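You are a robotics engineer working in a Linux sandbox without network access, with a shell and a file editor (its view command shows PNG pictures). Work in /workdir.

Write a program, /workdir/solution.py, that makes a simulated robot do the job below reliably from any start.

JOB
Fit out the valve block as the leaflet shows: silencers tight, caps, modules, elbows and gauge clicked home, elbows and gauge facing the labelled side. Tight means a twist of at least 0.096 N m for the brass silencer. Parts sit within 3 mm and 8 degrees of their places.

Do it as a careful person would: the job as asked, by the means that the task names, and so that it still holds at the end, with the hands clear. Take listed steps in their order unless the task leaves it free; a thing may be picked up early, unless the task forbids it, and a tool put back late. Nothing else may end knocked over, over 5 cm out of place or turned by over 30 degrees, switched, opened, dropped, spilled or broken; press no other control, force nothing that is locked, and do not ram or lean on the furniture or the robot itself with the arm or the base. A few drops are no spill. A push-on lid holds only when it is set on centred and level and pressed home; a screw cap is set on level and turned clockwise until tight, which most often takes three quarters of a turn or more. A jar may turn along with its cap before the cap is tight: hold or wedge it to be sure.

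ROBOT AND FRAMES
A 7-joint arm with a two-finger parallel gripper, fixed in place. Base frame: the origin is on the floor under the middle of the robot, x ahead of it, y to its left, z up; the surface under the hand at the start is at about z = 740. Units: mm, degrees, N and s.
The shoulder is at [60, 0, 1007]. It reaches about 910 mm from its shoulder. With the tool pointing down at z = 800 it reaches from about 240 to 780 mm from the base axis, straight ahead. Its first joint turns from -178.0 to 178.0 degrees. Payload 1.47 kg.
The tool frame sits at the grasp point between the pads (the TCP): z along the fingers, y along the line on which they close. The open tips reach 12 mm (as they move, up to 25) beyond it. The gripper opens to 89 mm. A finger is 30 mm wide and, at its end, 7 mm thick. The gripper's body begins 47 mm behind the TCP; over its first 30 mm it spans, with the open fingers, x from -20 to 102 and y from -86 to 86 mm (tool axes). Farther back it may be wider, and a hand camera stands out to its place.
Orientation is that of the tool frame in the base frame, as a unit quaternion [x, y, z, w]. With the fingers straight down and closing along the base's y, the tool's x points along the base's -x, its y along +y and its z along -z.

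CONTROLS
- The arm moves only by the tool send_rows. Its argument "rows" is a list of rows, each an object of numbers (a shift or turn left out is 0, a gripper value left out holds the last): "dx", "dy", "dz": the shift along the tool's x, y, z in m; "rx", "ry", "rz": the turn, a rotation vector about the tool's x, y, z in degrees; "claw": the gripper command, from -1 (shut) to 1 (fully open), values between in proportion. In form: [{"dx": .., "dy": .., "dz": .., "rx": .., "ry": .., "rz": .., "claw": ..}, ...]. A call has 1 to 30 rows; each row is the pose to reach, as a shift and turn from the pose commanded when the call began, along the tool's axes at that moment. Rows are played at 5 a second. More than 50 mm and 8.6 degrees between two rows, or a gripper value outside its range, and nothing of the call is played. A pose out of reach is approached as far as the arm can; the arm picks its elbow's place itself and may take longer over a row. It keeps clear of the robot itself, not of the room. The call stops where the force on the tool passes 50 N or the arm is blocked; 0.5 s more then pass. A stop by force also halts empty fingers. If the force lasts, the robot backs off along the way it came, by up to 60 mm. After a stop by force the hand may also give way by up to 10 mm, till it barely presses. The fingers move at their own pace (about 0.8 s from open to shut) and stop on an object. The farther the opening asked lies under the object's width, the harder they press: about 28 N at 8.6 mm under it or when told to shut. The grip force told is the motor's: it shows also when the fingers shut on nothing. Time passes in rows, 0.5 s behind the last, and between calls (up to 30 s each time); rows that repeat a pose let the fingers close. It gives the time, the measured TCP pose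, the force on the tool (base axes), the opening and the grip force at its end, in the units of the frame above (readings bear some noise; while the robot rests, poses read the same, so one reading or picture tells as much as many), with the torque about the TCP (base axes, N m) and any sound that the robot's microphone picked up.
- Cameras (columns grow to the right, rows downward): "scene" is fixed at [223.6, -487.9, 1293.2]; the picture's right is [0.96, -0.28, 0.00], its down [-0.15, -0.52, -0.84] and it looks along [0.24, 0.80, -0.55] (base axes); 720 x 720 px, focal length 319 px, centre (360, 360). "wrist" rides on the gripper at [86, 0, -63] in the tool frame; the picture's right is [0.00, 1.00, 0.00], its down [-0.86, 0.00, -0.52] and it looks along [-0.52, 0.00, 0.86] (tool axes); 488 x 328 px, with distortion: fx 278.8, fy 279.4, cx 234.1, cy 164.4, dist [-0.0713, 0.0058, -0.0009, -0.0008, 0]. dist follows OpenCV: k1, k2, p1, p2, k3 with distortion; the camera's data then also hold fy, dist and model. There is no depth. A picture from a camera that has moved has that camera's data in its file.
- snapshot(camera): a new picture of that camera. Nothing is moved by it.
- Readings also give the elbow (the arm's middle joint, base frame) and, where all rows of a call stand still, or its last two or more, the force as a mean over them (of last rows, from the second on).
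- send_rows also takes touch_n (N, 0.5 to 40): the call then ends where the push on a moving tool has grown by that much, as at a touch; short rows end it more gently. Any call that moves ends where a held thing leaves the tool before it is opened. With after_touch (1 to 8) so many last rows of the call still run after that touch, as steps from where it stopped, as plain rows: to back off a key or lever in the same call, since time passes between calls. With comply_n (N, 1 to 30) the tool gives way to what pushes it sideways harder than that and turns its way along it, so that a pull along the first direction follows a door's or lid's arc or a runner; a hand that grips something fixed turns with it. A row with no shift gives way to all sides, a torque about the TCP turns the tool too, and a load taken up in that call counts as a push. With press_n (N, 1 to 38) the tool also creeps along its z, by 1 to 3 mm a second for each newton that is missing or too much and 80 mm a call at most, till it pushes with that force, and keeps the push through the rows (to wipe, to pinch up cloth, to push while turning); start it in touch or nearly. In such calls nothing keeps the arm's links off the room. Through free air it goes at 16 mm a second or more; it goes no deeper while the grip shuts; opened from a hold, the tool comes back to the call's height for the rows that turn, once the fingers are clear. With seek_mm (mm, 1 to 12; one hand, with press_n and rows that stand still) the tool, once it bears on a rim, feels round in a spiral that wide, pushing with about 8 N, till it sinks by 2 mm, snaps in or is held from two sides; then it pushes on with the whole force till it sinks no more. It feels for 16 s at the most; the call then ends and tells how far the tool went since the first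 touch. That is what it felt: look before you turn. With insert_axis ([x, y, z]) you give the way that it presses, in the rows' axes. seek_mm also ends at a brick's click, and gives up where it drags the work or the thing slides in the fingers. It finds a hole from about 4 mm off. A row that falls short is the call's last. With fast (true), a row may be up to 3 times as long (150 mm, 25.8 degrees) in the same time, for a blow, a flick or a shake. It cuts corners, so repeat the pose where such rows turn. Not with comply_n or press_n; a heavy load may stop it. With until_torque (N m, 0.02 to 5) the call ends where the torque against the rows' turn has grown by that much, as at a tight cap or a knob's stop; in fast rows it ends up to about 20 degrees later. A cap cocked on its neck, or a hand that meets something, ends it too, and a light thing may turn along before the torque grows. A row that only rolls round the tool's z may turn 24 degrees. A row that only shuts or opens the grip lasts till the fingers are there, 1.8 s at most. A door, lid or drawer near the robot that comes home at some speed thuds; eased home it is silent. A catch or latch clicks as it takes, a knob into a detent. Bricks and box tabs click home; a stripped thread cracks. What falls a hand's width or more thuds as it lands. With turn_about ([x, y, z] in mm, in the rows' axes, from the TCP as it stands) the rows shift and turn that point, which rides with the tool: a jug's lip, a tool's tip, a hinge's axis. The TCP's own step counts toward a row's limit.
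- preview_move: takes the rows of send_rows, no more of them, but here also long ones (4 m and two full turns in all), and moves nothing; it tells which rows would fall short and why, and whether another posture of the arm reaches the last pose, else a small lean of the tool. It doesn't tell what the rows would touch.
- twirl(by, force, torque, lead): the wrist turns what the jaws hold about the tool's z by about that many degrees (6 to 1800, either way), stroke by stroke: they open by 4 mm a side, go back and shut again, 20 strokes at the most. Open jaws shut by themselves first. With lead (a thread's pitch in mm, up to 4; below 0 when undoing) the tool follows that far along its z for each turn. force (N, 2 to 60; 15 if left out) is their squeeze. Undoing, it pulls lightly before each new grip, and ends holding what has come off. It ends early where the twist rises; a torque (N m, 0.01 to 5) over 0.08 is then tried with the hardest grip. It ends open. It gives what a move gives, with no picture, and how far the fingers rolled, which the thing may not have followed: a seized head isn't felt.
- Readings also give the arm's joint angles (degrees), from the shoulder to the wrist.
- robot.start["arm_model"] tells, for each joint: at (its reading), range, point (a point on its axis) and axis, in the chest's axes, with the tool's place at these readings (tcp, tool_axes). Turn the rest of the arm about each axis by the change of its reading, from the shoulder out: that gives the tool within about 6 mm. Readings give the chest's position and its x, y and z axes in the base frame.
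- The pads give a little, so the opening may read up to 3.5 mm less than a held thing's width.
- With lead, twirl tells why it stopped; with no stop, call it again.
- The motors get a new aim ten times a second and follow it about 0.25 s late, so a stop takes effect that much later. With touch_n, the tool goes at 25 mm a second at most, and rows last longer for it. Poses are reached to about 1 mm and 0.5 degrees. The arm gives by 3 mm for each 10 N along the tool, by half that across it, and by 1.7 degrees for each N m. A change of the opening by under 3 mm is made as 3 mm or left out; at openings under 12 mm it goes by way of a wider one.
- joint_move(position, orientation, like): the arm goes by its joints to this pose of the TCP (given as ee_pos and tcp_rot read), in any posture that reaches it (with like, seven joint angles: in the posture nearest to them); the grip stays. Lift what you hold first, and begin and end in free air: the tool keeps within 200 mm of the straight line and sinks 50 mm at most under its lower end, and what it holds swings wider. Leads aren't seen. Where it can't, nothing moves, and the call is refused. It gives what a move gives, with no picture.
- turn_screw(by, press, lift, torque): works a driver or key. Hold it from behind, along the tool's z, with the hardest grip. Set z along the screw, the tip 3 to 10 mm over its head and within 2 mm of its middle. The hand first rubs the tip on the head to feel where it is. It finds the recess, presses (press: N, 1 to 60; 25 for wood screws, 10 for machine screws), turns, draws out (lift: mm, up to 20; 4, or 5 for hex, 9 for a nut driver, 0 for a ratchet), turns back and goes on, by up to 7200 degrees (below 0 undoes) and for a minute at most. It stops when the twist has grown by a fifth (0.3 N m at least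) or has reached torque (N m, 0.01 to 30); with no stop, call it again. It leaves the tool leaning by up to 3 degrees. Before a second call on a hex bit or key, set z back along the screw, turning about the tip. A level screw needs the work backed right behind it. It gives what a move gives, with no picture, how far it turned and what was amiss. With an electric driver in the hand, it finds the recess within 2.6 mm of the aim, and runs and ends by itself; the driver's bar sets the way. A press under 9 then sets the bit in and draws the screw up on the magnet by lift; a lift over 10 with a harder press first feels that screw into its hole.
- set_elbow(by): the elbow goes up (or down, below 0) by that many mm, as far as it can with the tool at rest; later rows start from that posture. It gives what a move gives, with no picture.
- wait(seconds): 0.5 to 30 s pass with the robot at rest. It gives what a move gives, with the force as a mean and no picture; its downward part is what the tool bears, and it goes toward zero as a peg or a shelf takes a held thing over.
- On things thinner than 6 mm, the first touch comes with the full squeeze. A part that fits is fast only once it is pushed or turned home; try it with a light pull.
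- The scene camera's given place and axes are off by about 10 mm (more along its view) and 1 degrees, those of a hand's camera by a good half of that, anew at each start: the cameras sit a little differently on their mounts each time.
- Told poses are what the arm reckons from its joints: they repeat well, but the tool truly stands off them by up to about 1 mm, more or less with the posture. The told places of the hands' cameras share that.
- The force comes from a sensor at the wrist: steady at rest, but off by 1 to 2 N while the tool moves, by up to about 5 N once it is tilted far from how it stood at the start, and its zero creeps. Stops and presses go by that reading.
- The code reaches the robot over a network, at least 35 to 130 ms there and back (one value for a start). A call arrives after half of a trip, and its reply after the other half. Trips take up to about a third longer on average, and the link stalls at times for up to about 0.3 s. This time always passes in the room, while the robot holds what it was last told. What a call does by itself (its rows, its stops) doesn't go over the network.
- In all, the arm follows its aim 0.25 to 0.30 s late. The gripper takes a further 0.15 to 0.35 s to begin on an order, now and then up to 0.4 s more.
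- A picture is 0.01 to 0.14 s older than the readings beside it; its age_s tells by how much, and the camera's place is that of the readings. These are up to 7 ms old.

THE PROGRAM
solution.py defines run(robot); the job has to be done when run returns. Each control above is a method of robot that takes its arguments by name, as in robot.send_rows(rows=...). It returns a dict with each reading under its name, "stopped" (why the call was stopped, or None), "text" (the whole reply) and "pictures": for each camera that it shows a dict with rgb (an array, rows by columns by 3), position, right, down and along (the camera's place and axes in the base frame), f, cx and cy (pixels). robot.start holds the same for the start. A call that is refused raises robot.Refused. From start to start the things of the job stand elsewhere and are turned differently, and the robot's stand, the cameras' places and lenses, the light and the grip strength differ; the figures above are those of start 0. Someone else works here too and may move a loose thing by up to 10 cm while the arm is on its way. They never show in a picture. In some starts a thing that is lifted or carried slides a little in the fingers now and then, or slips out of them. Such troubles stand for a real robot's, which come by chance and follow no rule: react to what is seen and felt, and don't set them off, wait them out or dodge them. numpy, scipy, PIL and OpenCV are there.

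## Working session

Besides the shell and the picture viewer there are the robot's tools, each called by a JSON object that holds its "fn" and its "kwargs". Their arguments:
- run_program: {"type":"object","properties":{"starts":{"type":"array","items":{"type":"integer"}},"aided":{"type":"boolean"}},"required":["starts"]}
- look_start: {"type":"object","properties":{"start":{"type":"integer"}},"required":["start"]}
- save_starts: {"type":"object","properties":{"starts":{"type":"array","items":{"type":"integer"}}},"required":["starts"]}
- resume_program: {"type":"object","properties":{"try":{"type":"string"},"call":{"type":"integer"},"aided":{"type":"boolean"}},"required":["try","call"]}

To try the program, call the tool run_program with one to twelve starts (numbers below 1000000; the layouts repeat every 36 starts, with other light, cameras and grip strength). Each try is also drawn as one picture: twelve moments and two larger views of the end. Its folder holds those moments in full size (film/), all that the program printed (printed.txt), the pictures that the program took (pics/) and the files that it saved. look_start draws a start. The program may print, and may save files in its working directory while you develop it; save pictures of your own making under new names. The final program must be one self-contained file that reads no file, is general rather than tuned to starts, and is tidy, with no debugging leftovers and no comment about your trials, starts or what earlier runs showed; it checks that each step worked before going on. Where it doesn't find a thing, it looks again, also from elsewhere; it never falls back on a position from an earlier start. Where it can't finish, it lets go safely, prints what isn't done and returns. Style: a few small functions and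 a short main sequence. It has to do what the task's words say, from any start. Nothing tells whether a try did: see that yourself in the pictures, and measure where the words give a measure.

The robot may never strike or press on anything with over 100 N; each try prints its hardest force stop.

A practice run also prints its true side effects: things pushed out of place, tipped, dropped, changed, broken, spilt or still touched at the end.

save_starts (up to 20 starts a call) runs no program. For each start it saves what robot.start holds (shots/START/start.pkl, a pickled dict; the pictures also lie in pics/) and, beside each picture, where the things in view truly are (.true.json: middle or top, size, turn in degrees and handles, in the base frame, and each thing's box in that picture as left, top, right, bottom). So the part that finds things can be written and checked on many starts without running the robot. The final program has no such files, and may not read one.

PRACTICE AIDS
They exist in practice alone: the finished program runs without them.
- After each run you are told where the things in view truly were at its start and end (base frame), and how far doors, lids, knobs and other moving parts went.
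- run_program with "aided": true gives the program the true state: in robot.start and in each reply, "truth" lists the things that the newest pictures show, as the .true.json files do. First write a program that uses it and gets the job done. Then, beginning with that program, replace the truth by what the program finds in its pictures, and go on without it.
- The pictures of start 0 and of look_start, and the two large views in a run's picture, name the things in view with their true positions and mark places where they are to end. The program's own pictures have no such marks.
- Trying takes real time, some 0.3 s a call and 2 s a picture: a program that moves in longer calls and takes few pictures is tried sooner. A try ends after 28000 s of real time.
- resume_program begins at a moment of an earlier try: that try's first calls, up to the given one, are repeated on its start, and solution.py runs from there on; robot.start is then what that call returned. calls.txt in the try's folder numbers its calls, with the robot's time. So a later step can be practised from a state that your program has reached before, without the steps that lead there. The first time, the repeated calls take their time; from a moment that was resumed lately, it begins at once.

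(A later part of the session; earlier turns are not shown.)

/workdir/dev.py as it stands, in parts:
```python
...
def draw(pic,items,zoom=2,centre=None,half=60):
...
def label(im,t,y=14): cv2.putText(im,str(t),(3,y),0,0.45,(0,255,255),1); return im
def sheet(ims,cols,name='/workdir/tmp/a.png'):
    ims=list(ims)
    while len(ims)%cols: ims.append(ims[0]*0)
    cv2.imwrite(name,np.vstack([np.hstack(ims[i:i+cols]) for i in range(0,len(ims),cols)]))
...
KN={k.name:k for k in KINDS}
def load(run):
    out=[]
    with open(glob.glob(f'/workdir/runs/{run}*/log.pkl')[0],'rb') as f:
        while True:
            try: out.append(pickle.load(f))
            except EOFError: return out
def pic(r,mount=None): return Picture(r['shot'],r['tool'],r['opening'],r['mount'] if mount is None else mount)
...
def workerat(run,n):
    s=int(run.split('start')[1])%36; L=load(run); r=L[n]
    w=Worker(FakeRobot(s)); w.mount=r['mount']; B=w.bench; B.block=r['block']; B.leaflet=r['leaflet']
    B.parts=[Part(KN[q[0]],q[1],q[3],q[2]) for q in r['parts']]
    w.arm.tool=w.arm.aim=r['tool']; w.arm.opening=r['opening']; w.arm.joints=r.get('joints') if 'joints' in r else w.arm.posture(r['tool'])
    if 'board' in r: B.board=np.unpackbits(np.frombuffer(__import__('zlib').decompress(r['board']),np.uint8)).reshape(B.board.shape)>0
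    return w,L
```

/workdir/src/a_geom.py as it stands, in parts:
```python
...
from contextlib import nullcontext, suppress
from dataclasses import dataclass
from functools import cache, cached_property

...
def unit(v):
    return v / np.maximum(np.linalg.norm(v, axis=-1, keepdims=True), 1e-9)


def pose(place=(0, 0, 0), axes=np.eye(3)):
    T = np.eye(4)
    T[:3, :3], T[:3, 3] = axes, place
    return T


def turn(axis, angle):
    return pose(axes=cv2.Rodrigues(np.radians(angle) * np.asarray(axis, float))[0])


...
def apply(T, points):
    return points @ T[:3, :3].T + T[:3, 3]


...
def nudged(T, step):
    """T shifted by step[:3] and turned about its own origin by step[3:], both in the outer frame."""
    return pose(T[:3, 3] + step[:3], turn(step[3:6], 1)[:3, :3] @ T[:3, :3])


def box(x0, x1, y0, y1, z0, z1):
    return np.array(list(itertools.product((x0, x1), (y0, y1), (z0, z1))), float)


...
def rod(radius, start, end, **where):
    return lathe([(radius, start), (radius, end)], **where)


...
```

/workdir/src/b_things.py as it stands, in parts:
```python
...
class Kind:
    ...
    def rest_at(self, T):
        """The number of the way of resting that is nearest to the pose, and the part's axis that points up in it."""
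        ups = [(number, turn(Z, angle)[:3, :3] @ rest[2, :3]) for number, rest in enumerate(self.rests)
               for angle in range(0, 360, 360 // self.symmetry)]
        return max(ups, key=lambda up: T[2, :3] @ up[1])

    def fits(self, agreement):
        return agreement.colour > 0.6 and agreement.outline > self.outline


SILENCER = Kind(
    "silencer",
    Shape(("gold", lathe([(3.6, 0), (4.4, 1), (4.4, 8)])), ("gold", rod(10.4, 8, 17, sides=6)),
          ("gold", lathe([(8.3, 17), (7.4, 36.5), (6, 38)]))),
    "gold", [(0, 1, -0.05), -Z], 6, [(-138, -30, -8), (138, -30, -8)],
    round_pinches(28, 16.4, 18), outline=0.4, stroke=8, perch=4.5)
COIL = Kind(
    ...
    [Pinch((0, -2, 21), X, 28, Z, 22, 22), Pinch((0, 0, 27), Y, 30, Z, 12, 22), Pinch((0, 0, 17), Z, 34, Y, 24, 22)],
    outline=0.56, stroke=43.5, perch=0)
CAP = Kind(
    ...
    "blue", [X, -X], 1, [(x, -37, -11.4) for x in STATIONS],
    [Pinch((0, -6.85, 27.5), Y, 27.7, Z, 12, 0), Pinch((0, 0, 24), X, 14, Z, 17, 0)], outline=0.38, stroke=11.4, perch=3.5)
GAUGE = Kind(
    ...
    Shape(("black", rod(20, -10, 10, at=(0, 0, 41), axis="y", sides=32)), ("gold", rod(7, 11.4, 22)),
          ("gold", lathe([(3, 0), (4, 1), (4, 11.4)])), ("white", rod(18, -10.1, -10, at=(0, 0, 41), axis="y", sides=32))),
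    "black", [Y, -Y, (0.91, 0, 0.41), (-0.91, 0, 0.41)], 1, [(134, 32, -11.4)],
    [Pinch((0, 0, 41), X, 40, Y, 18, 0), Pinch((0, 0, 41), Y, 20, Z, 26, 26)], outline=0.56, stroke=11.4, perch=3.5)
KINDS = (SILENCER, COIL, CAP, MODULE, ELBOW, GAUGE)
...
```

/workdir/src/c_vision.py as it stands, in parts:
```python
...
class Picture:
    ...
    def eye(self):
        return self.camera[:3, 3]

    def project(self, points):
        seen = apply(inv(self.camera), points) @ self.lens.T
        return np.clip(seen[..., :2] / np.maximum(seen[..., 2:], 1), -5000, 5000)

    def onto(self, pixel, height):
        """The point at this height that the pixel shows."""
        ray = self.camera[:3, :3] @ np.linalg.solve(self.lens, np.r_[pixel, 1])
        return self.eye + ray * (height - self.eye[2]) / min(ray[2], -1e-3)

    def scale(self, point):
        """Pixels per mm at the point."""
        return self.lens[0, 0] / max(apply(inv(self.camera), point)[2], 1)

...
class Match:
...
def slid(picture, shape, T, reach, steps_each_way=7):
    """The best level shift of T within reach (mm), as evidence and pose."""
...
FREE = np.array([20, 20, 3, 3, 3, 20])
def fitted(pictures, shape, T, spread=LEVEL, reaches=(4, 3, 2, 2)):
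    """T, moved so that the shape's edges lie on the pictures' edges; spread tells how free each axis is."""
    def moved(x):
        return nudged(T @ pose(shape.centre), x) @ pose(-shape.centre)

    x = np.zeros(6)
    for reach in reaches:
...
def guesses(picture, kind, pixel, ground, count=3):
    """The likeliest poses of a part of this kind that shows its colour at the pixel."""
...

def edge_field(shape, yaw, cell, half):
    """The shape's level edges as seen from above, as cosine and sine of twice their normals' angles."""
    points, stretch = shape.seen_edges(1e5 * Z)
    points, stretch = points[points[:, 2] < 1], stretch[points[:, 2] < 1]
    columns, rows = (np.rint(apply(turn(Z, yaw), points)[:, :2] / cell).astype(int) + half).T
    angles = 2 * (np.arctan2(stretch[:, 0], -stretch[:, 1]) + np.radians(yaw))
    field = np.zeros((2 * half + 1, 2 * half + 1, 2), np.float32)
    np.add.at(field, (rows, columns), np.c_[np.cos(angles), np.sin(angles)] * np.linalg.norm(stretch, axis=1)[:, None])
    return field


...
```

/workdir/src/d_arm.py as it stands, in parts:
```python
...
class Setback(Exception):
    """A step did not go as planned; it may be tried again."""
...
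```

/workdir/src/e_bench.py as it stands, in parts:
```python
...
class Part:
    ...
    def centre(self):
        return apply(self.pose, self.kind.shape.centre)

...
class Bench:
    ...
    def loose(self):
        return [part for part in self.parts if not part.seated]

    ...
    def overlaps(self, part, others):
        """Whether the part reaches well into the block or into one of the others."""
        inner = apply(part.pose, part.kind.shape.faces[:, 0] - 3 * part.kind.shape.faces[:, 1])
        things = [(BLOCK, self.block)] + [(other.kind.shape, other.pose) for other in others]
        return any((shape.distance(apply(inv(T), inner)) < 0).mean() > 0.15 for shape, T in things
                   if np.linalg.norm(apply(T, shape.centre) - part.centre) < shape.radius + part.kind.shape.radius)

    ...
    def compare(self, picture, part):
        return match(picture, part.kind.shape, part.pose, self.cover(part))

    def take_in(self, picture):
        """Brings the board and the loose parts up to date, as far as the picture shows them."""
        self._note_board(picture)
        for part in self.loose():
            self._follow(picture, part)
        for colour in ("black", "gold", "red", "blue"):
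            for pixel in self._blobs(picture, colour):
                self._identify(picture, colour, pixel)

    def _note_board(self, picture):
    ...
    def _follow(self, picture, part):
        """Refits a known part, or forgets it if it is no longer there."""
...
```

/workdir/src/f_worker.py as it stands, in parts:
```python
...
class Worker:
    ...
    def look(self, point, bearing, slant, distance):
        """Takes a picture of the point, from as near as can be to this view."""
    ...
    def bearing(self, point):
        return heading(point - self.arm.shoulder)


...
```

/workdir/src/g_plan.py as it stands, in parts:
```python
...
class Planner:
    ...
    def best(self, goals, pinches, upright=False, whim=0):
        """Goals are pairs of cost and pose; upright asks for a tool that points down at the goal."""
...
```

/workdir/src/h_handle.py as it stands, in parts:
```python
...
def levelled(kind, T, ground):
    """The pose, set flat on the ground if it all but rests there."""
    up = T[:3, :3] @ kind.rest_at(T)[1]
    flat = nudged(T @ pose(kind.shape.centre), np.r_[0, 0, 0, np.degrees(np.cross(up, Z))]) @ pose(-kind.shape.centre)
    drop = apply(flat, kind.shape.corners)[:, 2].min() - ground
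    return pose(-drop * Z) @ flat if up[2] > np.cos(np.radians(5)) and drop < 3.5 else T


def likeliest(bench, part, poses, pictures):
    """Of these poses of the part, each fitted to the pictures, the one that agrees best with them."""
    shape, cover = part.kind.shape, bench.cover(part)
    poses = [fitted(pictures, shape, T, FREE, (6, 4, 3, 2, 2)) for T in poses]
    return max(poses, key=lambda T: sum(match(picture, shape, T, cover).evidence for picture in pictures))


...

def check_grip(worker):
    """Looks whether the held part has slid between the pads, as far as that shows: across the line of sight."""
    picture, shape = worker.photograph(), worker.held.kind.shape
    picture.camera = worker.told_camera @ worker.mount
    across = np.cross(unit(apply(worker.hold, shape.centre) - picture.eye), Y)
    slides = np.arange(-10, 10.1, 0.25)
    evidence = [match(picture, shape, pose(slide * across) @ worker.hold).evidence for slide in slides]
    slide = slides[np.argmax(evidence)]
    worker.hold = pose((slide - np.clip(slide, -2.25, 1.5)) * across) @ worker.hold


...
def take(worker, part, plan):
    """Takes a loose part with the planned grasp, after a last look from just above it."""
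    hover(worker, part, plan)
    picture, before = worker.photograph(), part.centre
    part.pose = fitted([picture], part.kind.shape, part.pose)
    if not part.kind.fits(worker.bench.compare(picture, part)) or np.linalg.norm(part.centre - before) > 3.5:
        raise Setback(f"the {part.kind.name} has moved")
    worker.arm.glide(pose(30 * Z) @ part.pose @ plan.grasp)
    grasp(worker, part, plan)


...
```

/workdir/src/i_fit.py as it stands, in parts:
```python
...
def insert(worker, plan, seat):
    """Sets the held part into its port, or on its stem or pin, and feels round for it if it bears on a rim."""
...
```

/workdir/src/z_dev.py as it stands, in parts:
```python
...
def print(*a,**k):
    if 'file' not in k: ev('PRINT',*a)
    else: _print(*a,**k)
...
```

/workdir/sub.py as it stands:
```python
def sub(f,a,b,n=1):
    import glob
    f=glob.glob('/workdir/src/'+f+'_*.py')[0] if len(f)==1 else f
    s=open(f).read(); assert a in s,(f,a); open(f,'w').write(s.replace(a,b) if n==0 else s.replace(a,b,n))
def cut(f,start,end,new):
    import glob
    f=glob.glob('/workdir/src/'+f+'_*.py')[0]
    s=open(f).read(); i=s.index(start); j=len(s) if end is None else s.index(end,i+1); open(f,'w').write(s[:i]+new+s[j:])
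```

View /workdir/tmp/a.png

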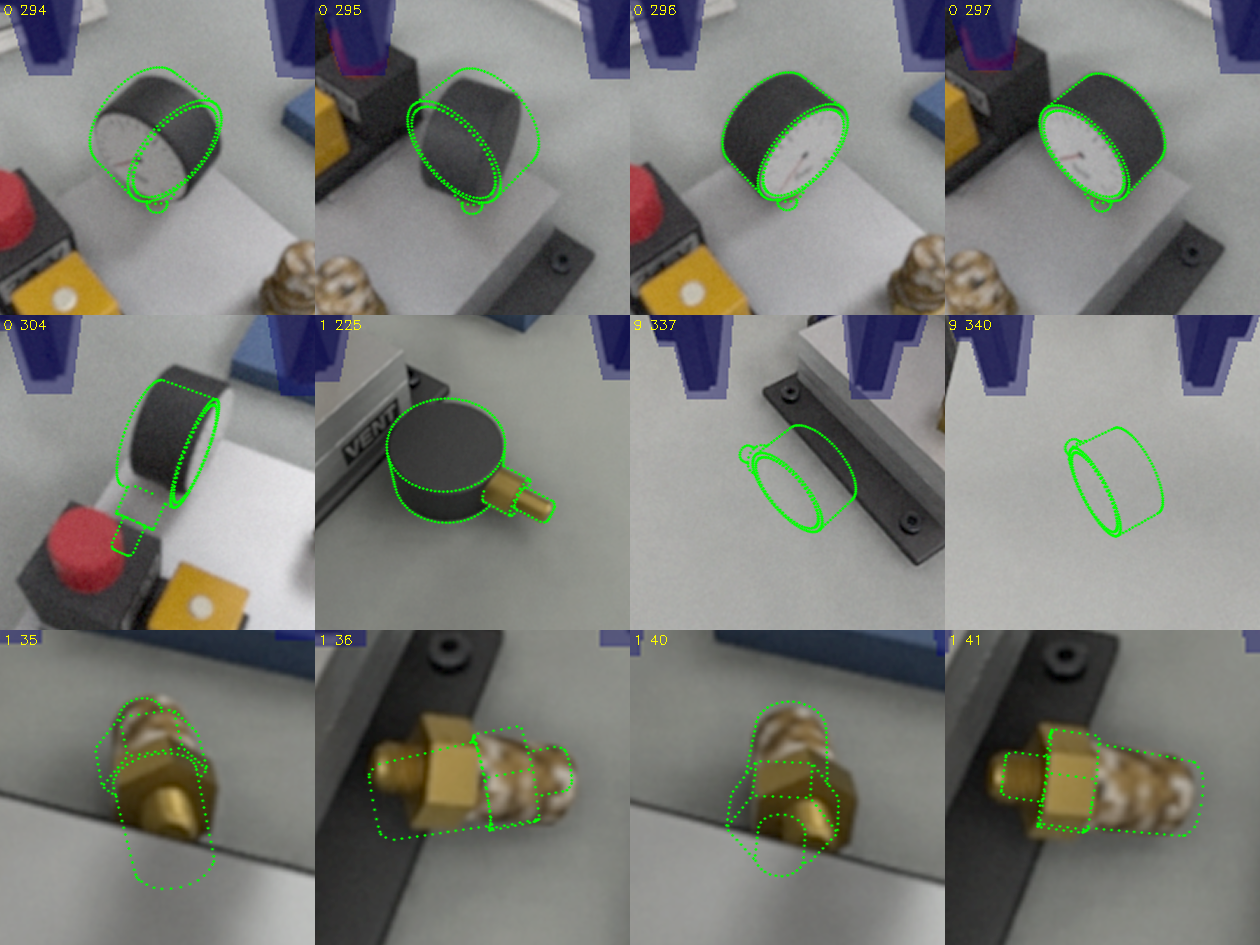

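```bash
cd /workdir && for s in 0 4; do grep -B4 -A5 -E "held thing left|refused" runs/015_start$s/events.txt | cut -c1-140; echo; done; grep -B6 -A6 thud runs/015_start3/events.txt | cut -c1-140
```

```text
640 p40 fit ======== silencer True
658 p42 inspect coil [536.1 429.6 756.9] up [ 0. -0.  1.] yaw 42
658 p42 best cost 1 w28.0 open 42 sure 1 lean 0 0 goal [-78.  34.   1.] [0. 0. 0.] (0s)
674 p43 grasp [-42.3 143.3 -35. ] [-0.2  0.2 86.8] w27.9
677 p43 PRINT Trying again: the arm was stopped on its way: the held thing left the tool; the commanded pose is now the measured one.
695 p45 look_around [0, 4, 4, 4, 3, 1]
714 p47 occupant None
736 p49 inspect coil [536.  463.1 756.9] up [ 0. -0.  1.] yaw 44
736 p49 best cost 5 w28.0 open 36 sure 1 lean 0 0 goal [-78.  34.   1.] [0. 0. 0.] (0s)
755 p50 grasp [-65.5 165.9 -34.9] [ 0.   0.  88.1] w27.9
--
2971 p192 lower False [ 132.6 -187.6  -27.9] [-100.6  -41.9 -100.6] w41.6
2990 p194 inspect elbow [432.5  91.7 746.8] up [ 1.  0. -0.] yaw 82
2990 p194 best cost 44 w27.7 open 42 sure 1 lean 35 55 goal [-78.  -37.   -7.9] [  0.  -0. -15.] (0s)
3004 p195 grasp [ 132.9 -186.5  -27.8] [-100.4  -42.1 -100.3] w27.5
3005 p195 PRINT Trying again: the arm was stopped: stopped in row 2: the held thing left the tool; the commanded pose is now the measured on
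3025 p197 look_around [0, 0, 0, 0, 4, 1]
3044 p199 occupant None
3062 p201 inspect elbow [332.9 148.5 746.8] up [ 1.  0. -0.] yaw -86
3062 p201 best None (0s)
3062 p201 best cost 16 w27.7 open 36 sure 1 lean 5 5 goal [-142.  -150.8  -28. ] [ 58.2 -75.7  58.2] (3s)

2043 p125 inspect module [ 99.7 579.8 750.3] up [ 0.  1. -0.] yaw 19
2043 p125 best None (0s)
2043 p125 best cost 35 w20.0 open 34 sure 1 lean 30 60 goal [-380.  -110.   -34.9] [ -0.    0.  -44.9] (6s)
2062 p126 grasp [-400.7 -103.7  -24.8] [79.9 49.3 49.3] w19.8
2070 p126 PRINT Trying again: the arm was stopped on its way: the held thing left the tool; the commanded pose is now the measured one.
2088 p128 look_around [0, 0, 0, 3, 4, 1]
2110 p130 inspect module [145.5 674.5 750.3] up [-0.  1.  0.] yaw -53
2110 p130 best None (0s)
2110 p130 best cost 38 w20.0 open 34 sure 1 lean 30 60 goal [-360.   -90.   -34.9] [ -0.    0.  -44.9] (6s)
2132 p131 grasp [-422.9    0.8  -24.9] [89.8 -6.5 -6.5] w19.8
--
3342 p189 fit ======== elbow True
3364 p191 inspect elbow [662.7 286.5 747.3] up [ 1.  0. -0.] yaw -66
3364 p191 best cost 43 w27.7 open 42 sure 1 lean 40 50 goal [ 26.  -37.   -7.9] [ -0.   0. -15.] (1s)
3379 p192 grasp [210.7 100.6 -28.1] [ 63.4 -72.9  63.5] w27.5
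3381 p192 PRINT Trying again: joint_move was refused: it found no way there; nothing moved.
3386 p192 lower True [210.1 101.  -27.9] [ 63.7 -73.2  63.4] w27.5
3405 p194 look_around [0, 0, 0, 0, 2, 1]
3424 p196 occupant None
3446 p198 inspect elbow [662.9 286.8 747.3] up [ 1.  0. -0.] yaw -60
3446 p198 best cost 43 w27.7 open 42 sure 1 lean 45 45 goal [ 26.  -37.   -7.9] [ -0.   0. -15.] (1s)
3462 p199 grasp [210.1 100.6 -28. ] [ 63.7 -72.6  63.6] w27.5
3468 p199 PRINT Trying again: the arm was stopped on its way: the held thing left the tool; the commanded pose is now the measured one.
3488 p201 look_around [0, 0, 0, 0, 2, 1]
3506 p203 occupant None
3526 p205 inspect elbow [687.9 277.5 747.3] up [ 1.  0. -0.] yaw -132
3526 p205 best cost 44 w27.7 open 42 sure 1 lean 45 45 goal [ 26.  -37.   -7.9] [ -0.   0. -15.] (1s)
3539 p206 grasp [247.9 111.  -27.9] [ 32.4 -85.7  32.5] w27.5

5795 p293 lower False [-26.1   0.6  18.8] [  0.1   0.1 -90.1] w20.0
5799 p293 confined False
5808 p293 push [2 9] False [-25.8   5.8  19.1] [  0.1   0.1 -90.1] w20.0
5808 p293 lower False [-25.8   5.8  19.1] [  0.1   0.1 -90.1] w20.0
5811 p293 confined False
5812 p293 PRINT Trying again: the module does not go in.
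5816 p293 ['heard: thud']
5827 p293 lower True [-251.3  -61.7  -34.3] [3.8 1.1 4.6] w0.0
5842 p295 look_around [0, 0, 0, 3, 4, 1]
5842 p295 fit ======== module False
5842 p295 PRINT Stopping: the module could not be fitted.
5852 p296 PRINT Not fitted: module, module, module, elbow, elbow, elbow, elbow, gauge
```

```bash
cd /workdir && cat runs/015_*/events.txt | grep "push \[.* 36" | awk '{print $6, $7}' | grep -o -E "True|False" | sort | uniq -c; grep -c "push \[.*36.*False" runs/015_*/events.txt | tr '\n' ' '; grep -h twirl runs/015_start[14]/trace.txt | cut -c1-420 | head -4; cat > tmp/g3.py <<'EOF'
import re,sys,glob,numpy as np
np.set_printoptions(precision=1,suppress=True)
from collections import defaultdict
R=defaultdict(list)
for f in sorted(glob.glob('runs/%s*/events.txt'%sys.argv[1])):
    last=None
    for l in open(f):
        if ' occupant [' in l: last=[float(x) for x in re.findall(r'-?\d+\.\d*',l.split('occupant')[1])]
        if '========' in l and 'True' in l: R[l.split()[4]].append(last)
for k,v in R.items(): v=np.array(v); print(k,len(v),'min',v.min(0),'mean',v.mean(0),'max',v.max(0))
EOF
python3 tmp/g3.py 015
```

```text
     24 False
     16 True
runs/015_start0/events.txt:0 runs/015_start1/events.txt:0 runs/015_start2/events.txt:0 runs/015_start3/events.txt:0 runs/015_start4/events.txt:0 runs/015_start5/events.txt:0 runs/015_start8/events.txt:14 runs/015_start9/events.txt:0 357.5 p32 g twirl {'by': 1200, 'force': 25, 'torque': 0.13, 'lead': 1} [460.0, 88.0, 812.8] F [0.1, -0.1, -0.3] T [0.03, 0.04, -0.01] w 25.2 0.0  ['fingers rolled: 1070.0', 'strokes: 7']
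394.8 p32 g twirl {'by': 1200, 'force': 25, 'torque': 0.13, 'lead': 1} [460.0, 87.9, 812.0] F [0.0, -0.7, -0.4] T [0.11, 0.0, 0.01] w 25.2 0.0 the twist at the wrist rose to the torque asked for ['fingers rolled: 310.0', 'strokes: 4', 'stopped: the twist at the wrist rose to the torque asked for']
822.1 p58 g twirl {'by': 1200, 'force': 25, 'torque': 0.13, 'lead': 1} [459.9, -188.0, 811.7] F [0.5, 0.0, -0.7] T [-0.01, 0.09, 0.01] w 25.5 0.1  ['fingers rolled: 1130.0', 'strokes: 7']
857.5 p58 g twirl {'by': 1200, 'force': 25, 'torque': 0.13, 'lead': 1} [460.3, -188.9, 811.6] F [0.9, 0.2, -0.6] T [-0.02, 0.17, 0.0] w 25.2 0.1 the twist at the wrist rose to the torque asked for ['fingers rolled: 309.0', 'strokes: 4', 'stopped: the twist at the wrist rose to the torque asked for']
silencer 16 min [ -0.2  -0.7  -0.1  -1.6  -0.9 -18.6] mean [ 0.1 -0.2  0.5 -0.9 -0.1 25.9] max [ 0.6  0.2  0.8 -0.1  0.8 50.7]
coil 32 min [-1.1 -1.  -1.9 -2.  -1.6 -0.9] mean [ 0.1 -0.2 -1.2 -1.4 -0.3 -0.1] max [ 1.5  0.8 -0.7 -0.7  1.1  0.7]
cap 28 min [-0.3 -0.5 -2.  -0.1 -0.9 -4.5] mean [-0.1  0.  -1.6  1.1  0.1  1.1] max [ 0.2  0.4 -1.   1.8  1.6 10.8]
module 25 min [-0.9 -0.6  0.  -0.5 -0.4 -0.5] mean [-0.2 -0.   0.4 -0.2  0.1  3.7] max [ 0.7  0.5  0.8  0.9  0.7 89.8]
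elbow 20 min [-0.4 -0.3 -0.1 -1.3 -0.5 -0.7] mean [-0.   0.2  0.3 -0.1  0.   0.3] max [0.2 0.5 0.6 0.4 1.1 1.4]
gauge 3 min [-0.2  0.3 -0.6  0.7 -0.9  0.2] mean [ 0.1  0.5 -0.5  0.8 -0.2  0.4] max [ 0.5  0.6 -0.4  0.9  0.2  0.5]
```

```bash
cd /workdir && cat > tmp/c12.py <<'EOF'
exec(open('/workdir/dev.py').read())
from collections import defaultdict
R=defaultdict(list)
for s in (0,1,2,3,4,5,8,9):
    run=f'015_start{s}'; L=load(run); w,_=workerat(run,20); seen=defaultdict(int)
    for n,r in enumerate(L):
        if r['where'][-1]=='take' and 'inspect' in L[n-1]['where']:
            B=w.bench; B.parts=[Part(KN[q[0]],q[1],q[3],q[2]) for q in r['parts']]
            part=min(B.loose(),key=lambda q:np.linalg.norm(q.centre-r['tool'][:3,3]+30*Z)); seen[part.kind]+=1
            if seen[part.kind]>6: continue
            for k in (n-2,n-1):
                m=B.compare(pic(L[k]),part)
                if m.visible>0.6: R[part.kind.name,int(part.kind.rest_at(part.pose)[0])].append((m.colour,m.outline,s,k+1))
for k,v in sorted(R.items()):
    v=np.array(v); print(k,len(v),'col',np.percentile(v[:,0],[0,5,20,50]),'out',np.percentile(v[:,1],[0,5,20,50]))
EOF
python3 tmp/c12.py
```

```text
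('cap', 0) 68 col [0.85 0.9  0.92 0.94] out [0.61 0.63 0.66 0.68]
('coil', 0) 86 col [0.81 0.86 0.91 0.95] out [0.55 0.59 0.62 0.66]
('elbow', 0) 72 col [0.58 0.71 0.76 0.86] out [0.41 0.41 0.44 0.49]
('gauge', 0) 20 col [0.68 0.85 0.94 0.96] out [0.56 0.57 0.58 0.6 ]
('module', 0) 54 col [0.97 0.98 0.99 1.  ] out [0.48 0.51 0.55 0.61]
('module', 1) 30 col [0.97 0.98 0.99 1.  ] out [0.49 0.53 0.56 0.61]
('silencer', 0) 50 col [0.73 0.8  0.82 0.87] out [0.35 0.42 0.47 0.52]
```

```bash
cd /workdir && cat > tmp/e4.py <<'EOF'
import sys; sys.path.insert(0,'/workdir')
from sub import *
sub('b','rod(18, -10.1, -10,','rod(18, -10.4, -10,')
sub('b','outline=0.4, stroke=8','outline=0.37, stroke=8')
sub('b','outline=0.56, stroke=43.5','outline=0.52, stroke=43.5')
sub('b','outline=0.38, stroke=11.4','outline=0.36, stroke=11.4')
sub('b','outline=0.56, stroke=11.4','outline=0.5, stroke=11.4')
sub('b','''        return agreement.colour > 0.6 and agreement.outline > self.outline
''','''        return agreement.colour > 0.6 and agreement.outline > self.outline

    def may_fit(self, agreement):
        """Allows for glare, and for a part that is mostly hidden."""
        return agreement.visible < 0.5 or (agreement.colour > 0.2 and agreement.outline > 0.85 * self.outline)
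''')
sub('a','''def box(''','''def nudged_about(T, point, step):
    """The same, turned about this point of T's own frame."""
    return nudged(T @ pose(point), step) @ pose(-point)


def box(''')
sub('c','''    def moved(x):
        return nudged(T @ pose(shape.centre), x) @ pose(-shape.centre)

    x = np.zeros(6)''','''    moved, x = partial(nudged_about, T, shape.centre), np.zeros(6)''')
sub('a','import cache, cached_property','import cache, cached_property, partial')
sub('h','nudged(T @ pose(kind.shape.centre), np.r_[0, 0, 0, np.degrees(np.cross(up, Z))]) @ pose(-kind.shape.centre)','nudged_about(T, kind.shape.centre, np.r_[0, 0, 0, np.degrees(np.cross(up, Z))])')
sub('c','''def edge_field(''','''def leanings(pictures, shape, poses, count=4):
    """The likeliest poses of a shape that lies about so, but higher or propped up on one side."""
    tilts = [np.zeros(3)] + [angle * turn(Z, yaw)[:3, 0] for angle in (14, 28) for yaw in range(0, 360, 45)]
    found = []
    for T, tilt in itertools.product(poses, tilts):
        T = nudged_about(T, shape.centre, np.r_[0, 0, 3, tilt])
        evidence, places = zip(*(slid(picture, shape, T, 9) for picture in pictures))
        sights = [unit(apply(place, shape.centre) - picture.eye) for picture, place in zip(pictures, places)]
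        across = [np.eye(3) - np.outer(sight, sight) for sight in sights]
        crossing = np.linalg.lstsq(np.vstack(across), np.concatenate([a @ p.eye for a, p in zip(across, pictures)]), rcond=None)[0]
        found.append((sum(evidence), pose(crossing - apply(T, shape.centre)) @ T))
    return [T for _, T in sorted(found, key=lambda guess: -guess[0])[:count]]


def edge_field(''')
cut('h','def likeliest','def check_grip','''def evidence(bench, part, pictures):
    return sum(bench.compare(picture, part).evidence for picture in pictures)


def likeliest(bench, part, poses, pictures):
    """The part in that of these poses, each fitted to the pictures, that agrees best with them."""
    rivals = [replace(part, pose=fitted(pictures, part.kind.shape, T, FREE, (6, 4, 3, 2, 2))) for T in poses]
    return max(rivals, key=lambda rival: evidence(bench, rival, pictures))


def recognised(bench, part, pictures):
    """The part, or another of its colour, in the pose that explains the pictures best."""
    clearest = max(pictures, key=lambda picture: bench.compare(picture, part).visible)
    pixel = clearest.project(apply(part.pose, part.kind.mark))
    ground, found = bench.ground(clearest, pixel), []
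    for kind in (kind for kind in KINDS if kind.colour == part.kind.colour):
        poses = [part.pose] * (kind is part.kind) + guesses(clearest, kind, pixel, ground, 4)
        found.append((likeliest(bench, replace(part, kind=kind), poses, pictures), poses))
    flat, poses = max(found, key=lambda entry: evidence(bench, entry[0], pictures))
    propped = likeliest(bench, flat, leanings(pictures, flat.kind.shape, poses), pictures)
    return propped if evidence(bench, propped, pictures) > 1.1 * evidence(bench, flat, pictures) else flat


def inspect(worker, part):
    """Views the part closely from two sides, and settles what it is and how it lies."""
    bench, kind = worker.bench, part.kind
    pictures = [worker.look(part.centre, worker.bearing(part.centre) + swerve, 35, 170) for swerve in (-45, 45)]
    bench.parts.remove(part)
    seen = recognised(bench, part, pictures)
    agreements = [bench.compare(picture, seen) for picture in pictures]
    if any(map(seen.kind.fits, agreements)) and all(map(seen.kind.may_fit, agreements)) and not bench.overlaps(seen, bench.parts):
        part.kind, part.pose = seen.kind, levelled(seen.kind, seen.pose, bench.table)
        part.sharpness = pictures[0].scale(part.centre)
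        bench.parts.append(part)
    for picture in pictures:
        bench.take_in(picture, known=part)
    if part not in bench.parts or part.kind is not kind:
        raise Setback(f"the {kind.name} is not where it was seen")


''')
sub('a','import dataclass','import dataclass, replace')
sub('e','''    def take_in(self, picture):
        """Brings the board and the loose parts up to date, as far as the picture shows them."""
        self._note_board(picture)
        for part in self.loose():
            self._follow(picture, part)''','''    def take_in(self, picture, known=None):
        """Brings the board and the loose parts, but for a known one, up to date as far as the picture shows them."""
        self._note_board(picture)
        for part in self.loose():
            if part is not known:
                self._follow(picture, part)''')
sub('h','if not part.kind.fits(worker.bench.compare(picture, part)) or','if not part.kind.may_fit(worker.bench.compare(picture, part)) or')
EOF
python3 tmp/e4.py && cat > tmp/c13.py <<'EOF'
exec(open('/workdir/dev.py').read())
ims=[]
for s,n in [(1,36),(1,41),(1,46),(1,54)]:
    w,L=workerat(f'015_start{s}',n-2); P=[pic(L[n-2]),pic(L[n-1])]; B=w.bench
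    c=P[0].onto(P[0].lens[:2,2],750)
    part=min(B.loose(),key=lambda q:np.linalg.norm(q.centre-c)); B.parts.remove(part)
    t=time.time(); q=recognised(B,part,P); print(s,n,q.kind.name,q.centre,q.pose[2,:3],'%.1fs'%(time.time()-t),[('%.2f %.2f'%(m.colour,m.outline)) for m in (B.compare(p,q) for p in P)])
    for p in P: ims.append(label(draw(p,[(q.kind.shape,q.pose)],3.15,q.centre,50),f'{s} {n}'))
sheet(ims,4)
EOF
python3 tmp/c13.py
```

```text
1 36 silencer [ 501.1  -236.89  751.92] [ 0.53  0.78 -0.33] 0.6s ['0.95 0.64', '0.87 0.68']
1 41 silencer [ 501.33 -236.95  752.06] [-0.38  0.87 -0.31] 0.6s ['0.89 0.63', '0.88 0.67']
1 46 silencer [ 501.41 -236.7   751.78] [ 0.52  0.79 -0.34] 0.6s ['0.95 0.62', '0.87 0.65']
1 54 silencer [ 504.01 -235.72  752.49] [-0.34  0.87 -0.35] 0.6s ['0.89 0.63', '0.88 0.65']
```

```bash
cd /workdir && cat > tmp/c14.py <<'EOF'
exec(open('/workdir/dev.py').read())
import sys
from collections import defaultdict
for s in map(int,sys.argv[1:]):
    run=f'015_start{s}'; L=load(run); w,_=workerat(run,20); seen=defaultdict(int); B=w.bench; cnt=0; tt=0
    for n,r in enumerate(L[:-2]):
        if r['where'][-2:]==['inspect','look'] and L[n+1]['where'][-2:]==['inspect','look'] and L[n-1]['where'][-2:]!=['inspect','look']:
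            B.parts=[Part(KN[q[0]],q[1],q[3],q[2]) for q in r['parts']]
            B.board=np.unpackbits(np.frombuffer(__import__('zlib').decompress(r['board']),np.uint8)).reshape(B.board.shape)>0
            P=[pic(L[n]),pic(L[n+1])]; c=P[0].onto(P[0].lens[:2,2],750)
            part=min(B.loose(),key=lambda q:np.linalg.norm(q.centre-c)); seen[part.kind]+=1
            if seen[part.kind]>7: continue
            B.parts.remove(part); t=time.time(); q=recognised(B,part,P); tt+=time.time()-t; cnt+=1
            A=[B.compare(p,q) for p in P]; ok=any(map(q.kind.fits,A)) and all(map(q.kind.may_fit,A)) and not B.overlaps(q,B.parts)
            q.pose=levelled(q.kind,q.pose,B.table)
            old=min([Part(KN[x[0]],x[1]) for x in L[n+2]['parts']],key=lambda x:np.linalg.norm(x.centre-c))
            d=np.linalg.norm(old.centre-q.centre); up=q.kind.rest_at(q.pose); tilt=np.degrees(np.arccos(min(1,q.pose[2,:3]@up[1])))
            if not ok or d>0.8 or q.kind is not part.kind or tilt>1: print(s,n+1,part.kind.name,q.kind.name,ok,'d %.1f tilt %.0f rest %d z %.1f'%(d,tilt,up[0],q.centre[2]),['%.2f %.2f %.2f'%(m.colour,m.outline,m.visible) for m in A])
    print(s,cnt,'%.1fs each'%(tt/cnt))
EOF
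(python3 tmp/c14.py 0 1 2 3 > tmp/o1.txt &  python3 tmp/c14.py 4 5 8 9 > tmp/o2.txt; wait); cat tmp/o1.txt tmp/o2.txt
```

```text
0 22 silencer silencer True d 1.0 tilt 28 rest 0 z 747.7 ['0.76 0.56 1.00', '0.88 0.56 1.00']
0 25 silencer silencer True d 0.6 tilt 29 rest 0 z 748.2 ['0.81 0.56 1.00', '0.76 0.59 1.00']
0 33 silencer silencer True d 1.1 tilt 29 rest 0 z 747.7 ['0.88 0.59 1.00', '0.82 0.65 1.00']
0 204 elbow elbow True d 1.5 tilt 0 rest 0 z 746.8 ['0.86 0.45 1.00', '0.85 0.48 1.00']
0 304 gauge gauge True d 51.4 tilt 32 rest 3 z 794.9 ['0.80 0.69 0.96', '0.91 0.78 0.98']
0 319 gauge gauge True d 62.6 tilt 30 rest 2 z 795.5 ['0.99 0.73 1.00', '0.82 0.73 0.98']
0 334 gauge gauge True d 63.4 tilt 32 rest 3 z 794.9 ['0.80 0.69 0.96', '0.91 0.78 0.98']
0 349 gauge gauge True d 62.6 tilt 30 rest 2 z 795.4 ['0.98 0.72 1.00', '0.82 0.74 0.98']
0 36 1.0s each
1 23 silencer silencer True d 0.9 tilt 28 rest 0 z 747.5 ['0.90 0.64 1.00', '0.86 0.63 1.00']
1 27 silencer silencer True d 1.0 tilt 29 rest 0 z 747.4 ['0.85 0.67 1.00', '0.80 0.61 1.00']
1 35 silencer silencer True d 3.5 tilt 30 rest 0 z 751.9 ['0.95 0.64 0.90', '0.87 0.68 1.00']
1 40 silencer silencer True d 4.9 tilt 28 rest 0 z 752.1 ['0.89 0.63 0.90', '0.88 0.67 1.00']
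1 45 silencer silencer True d 4.5 tilt 31 rest 0 z 751.8 ['0.95 0.62 0.89', '0.87 0.65 1.00']
1 53 silencer silencer True d 1.2 tilt 27 rest 0 z 752.5 ['0.89 0.63 0.87', '0.88 0.65 1.00']
1 36 0.8s each
2 22 silencer silencer True d 0.6 tilt 29 rest 0 z 748.3 ['0.84 0.70 1.00', '0.91 0.60 1.00']
2 30 silencer silencer True d 0.6 tilt 29 rest 0 z 748.3 ['0.84 0.68 1.00', '0.85 0.63 1.00']
2 35 silencer silencer True d 1.0 tilt 30 rest 0 z 747.9 ['0.85 0.69 1.00', '0.82 0.64 1.00']
2 25 0.7s each
3 22 silencer silencer True d 0.7 tilt 29 rest 0 z 748.0 ['0.80 0.70 1.00', '0.86 0.64 1.00']
3 27 silencer silencer True d 0.8 tilt 29 rest 0 z 747.9 ['0.82 0.70 1.00', '0.88 0.62 1.00']
3 35 silencer silencer True d 0.5 tilt 29 rest 0 z 748.2 ['0.86 0.70 1.00', '0.84 0.66 1.00']
3 22 1.0s each
4 22 silencer silencer True d 0.8 tilt 29 rest 0 z 748.4 ['0.81 0.68 1.00', '0.89 0.62 1.00']
4 30 silencer silencer True d 0.7 tilt 29 rest 0 z 748.5 ['0.85 0.68 1.00', '0.81 0.62 1.00']
4 56 coil coil False d 82.0 tilt 0 rest 0 z 757.4 ['0.86 0.76 1.00', '0.00 0.04 0.99']
4 28 0.9s each
5 22 silencer silencer True d 0.9 tilt 29 rest 0 z 746.8 ['0.84 0.60 1.00', '0.91 0.62 1.00']
5 26 silencer silencer True d 1.0 tilt 29 rest 0 z 746.6 ['0.82 0.61 1.00', '0.81 0.60 1.00']
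5 34 silencer silencer True d 1.0 tilt 29 rest 0 z 746.6 ['0.90 0.58 1.00', '0.88 0.60 1.00']
5 40 silencer silencer True d 1.0 tilt 30 rest 0 z 746.6 ['0.83 0.64 1.00', '0.81 0.60 1.00']
5 28 0.9s each
8 22 silencer silencer True d 1.0 tilt 30 rest 0 z 747.5 ['0.85 0.64 1.00', '0.81 0.61 1.00']
8 30 silencer silencer True d 0.8 tilt 29 rest 0 z 747.5 ['0.81 0.64 1.00', '0.81 0.62 1.00']
8 10 1.5s each
9 22 silencer silencer True d 1.0 tilt 29 rest 0 z 747.8 ['0.88 0.56 1.00', '0.88 0.62 1.00']
9 30 silencer silencer True d 1.1 tilt 29 rest 0 z 747.7 ['0.81 0.67 1.00', '0.83 0.65 1.00']
9 27 0.9s each
```

```bash
cd /workdir && cat > tmp/c13.py <<'EOF'
exec(open('/workdir/dev.py').read())
ims=[]
for s,n in [(2,23),(3,23),(4,31),(9,23)]:
    w,L=workerat(f'015_start{s}',n-2); P=[pic(L[n-2]),pic(L[n-1])]; B=w.bench
    c=P[0].onto(P[0].lens[:2,2],750)
    part=min(B.loose(),key=lambda q:np.linalg.norm(q.centre-c)); B.parts.remove(part)
    q=recognised(B,part,P); print(s,n,q.kind.name,q.centre-B.table*Z,q.pose[2,:3],q.pose[2,3]-B.table)
    for p in P: ims.append(label(draw(p,[(q.kind.shape,q.pose)] if s!=9 else [],3.5,q.centre,45),f'{s} {n}'))
sheet(ims,4)
EOF
python3 tmp/c13.py
```

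```text
2 23 silencer [ 291.47 -387.48    8.35] [ 0.48  0.87 -0.05] 9.226566395949703
3 23 silencer [733.69  39.62   8.2 ] [ 0.48  0.88 -0.05] 9.193683935846366
4 31 silencer [369.17 172.59   8.21] [-0.49  0.87 -0.03] 8.867948733438539
9 23 silencer [529.59 -41.11   8.01] [ 0.49  0.87 -0.05] 8.880525879433321
```

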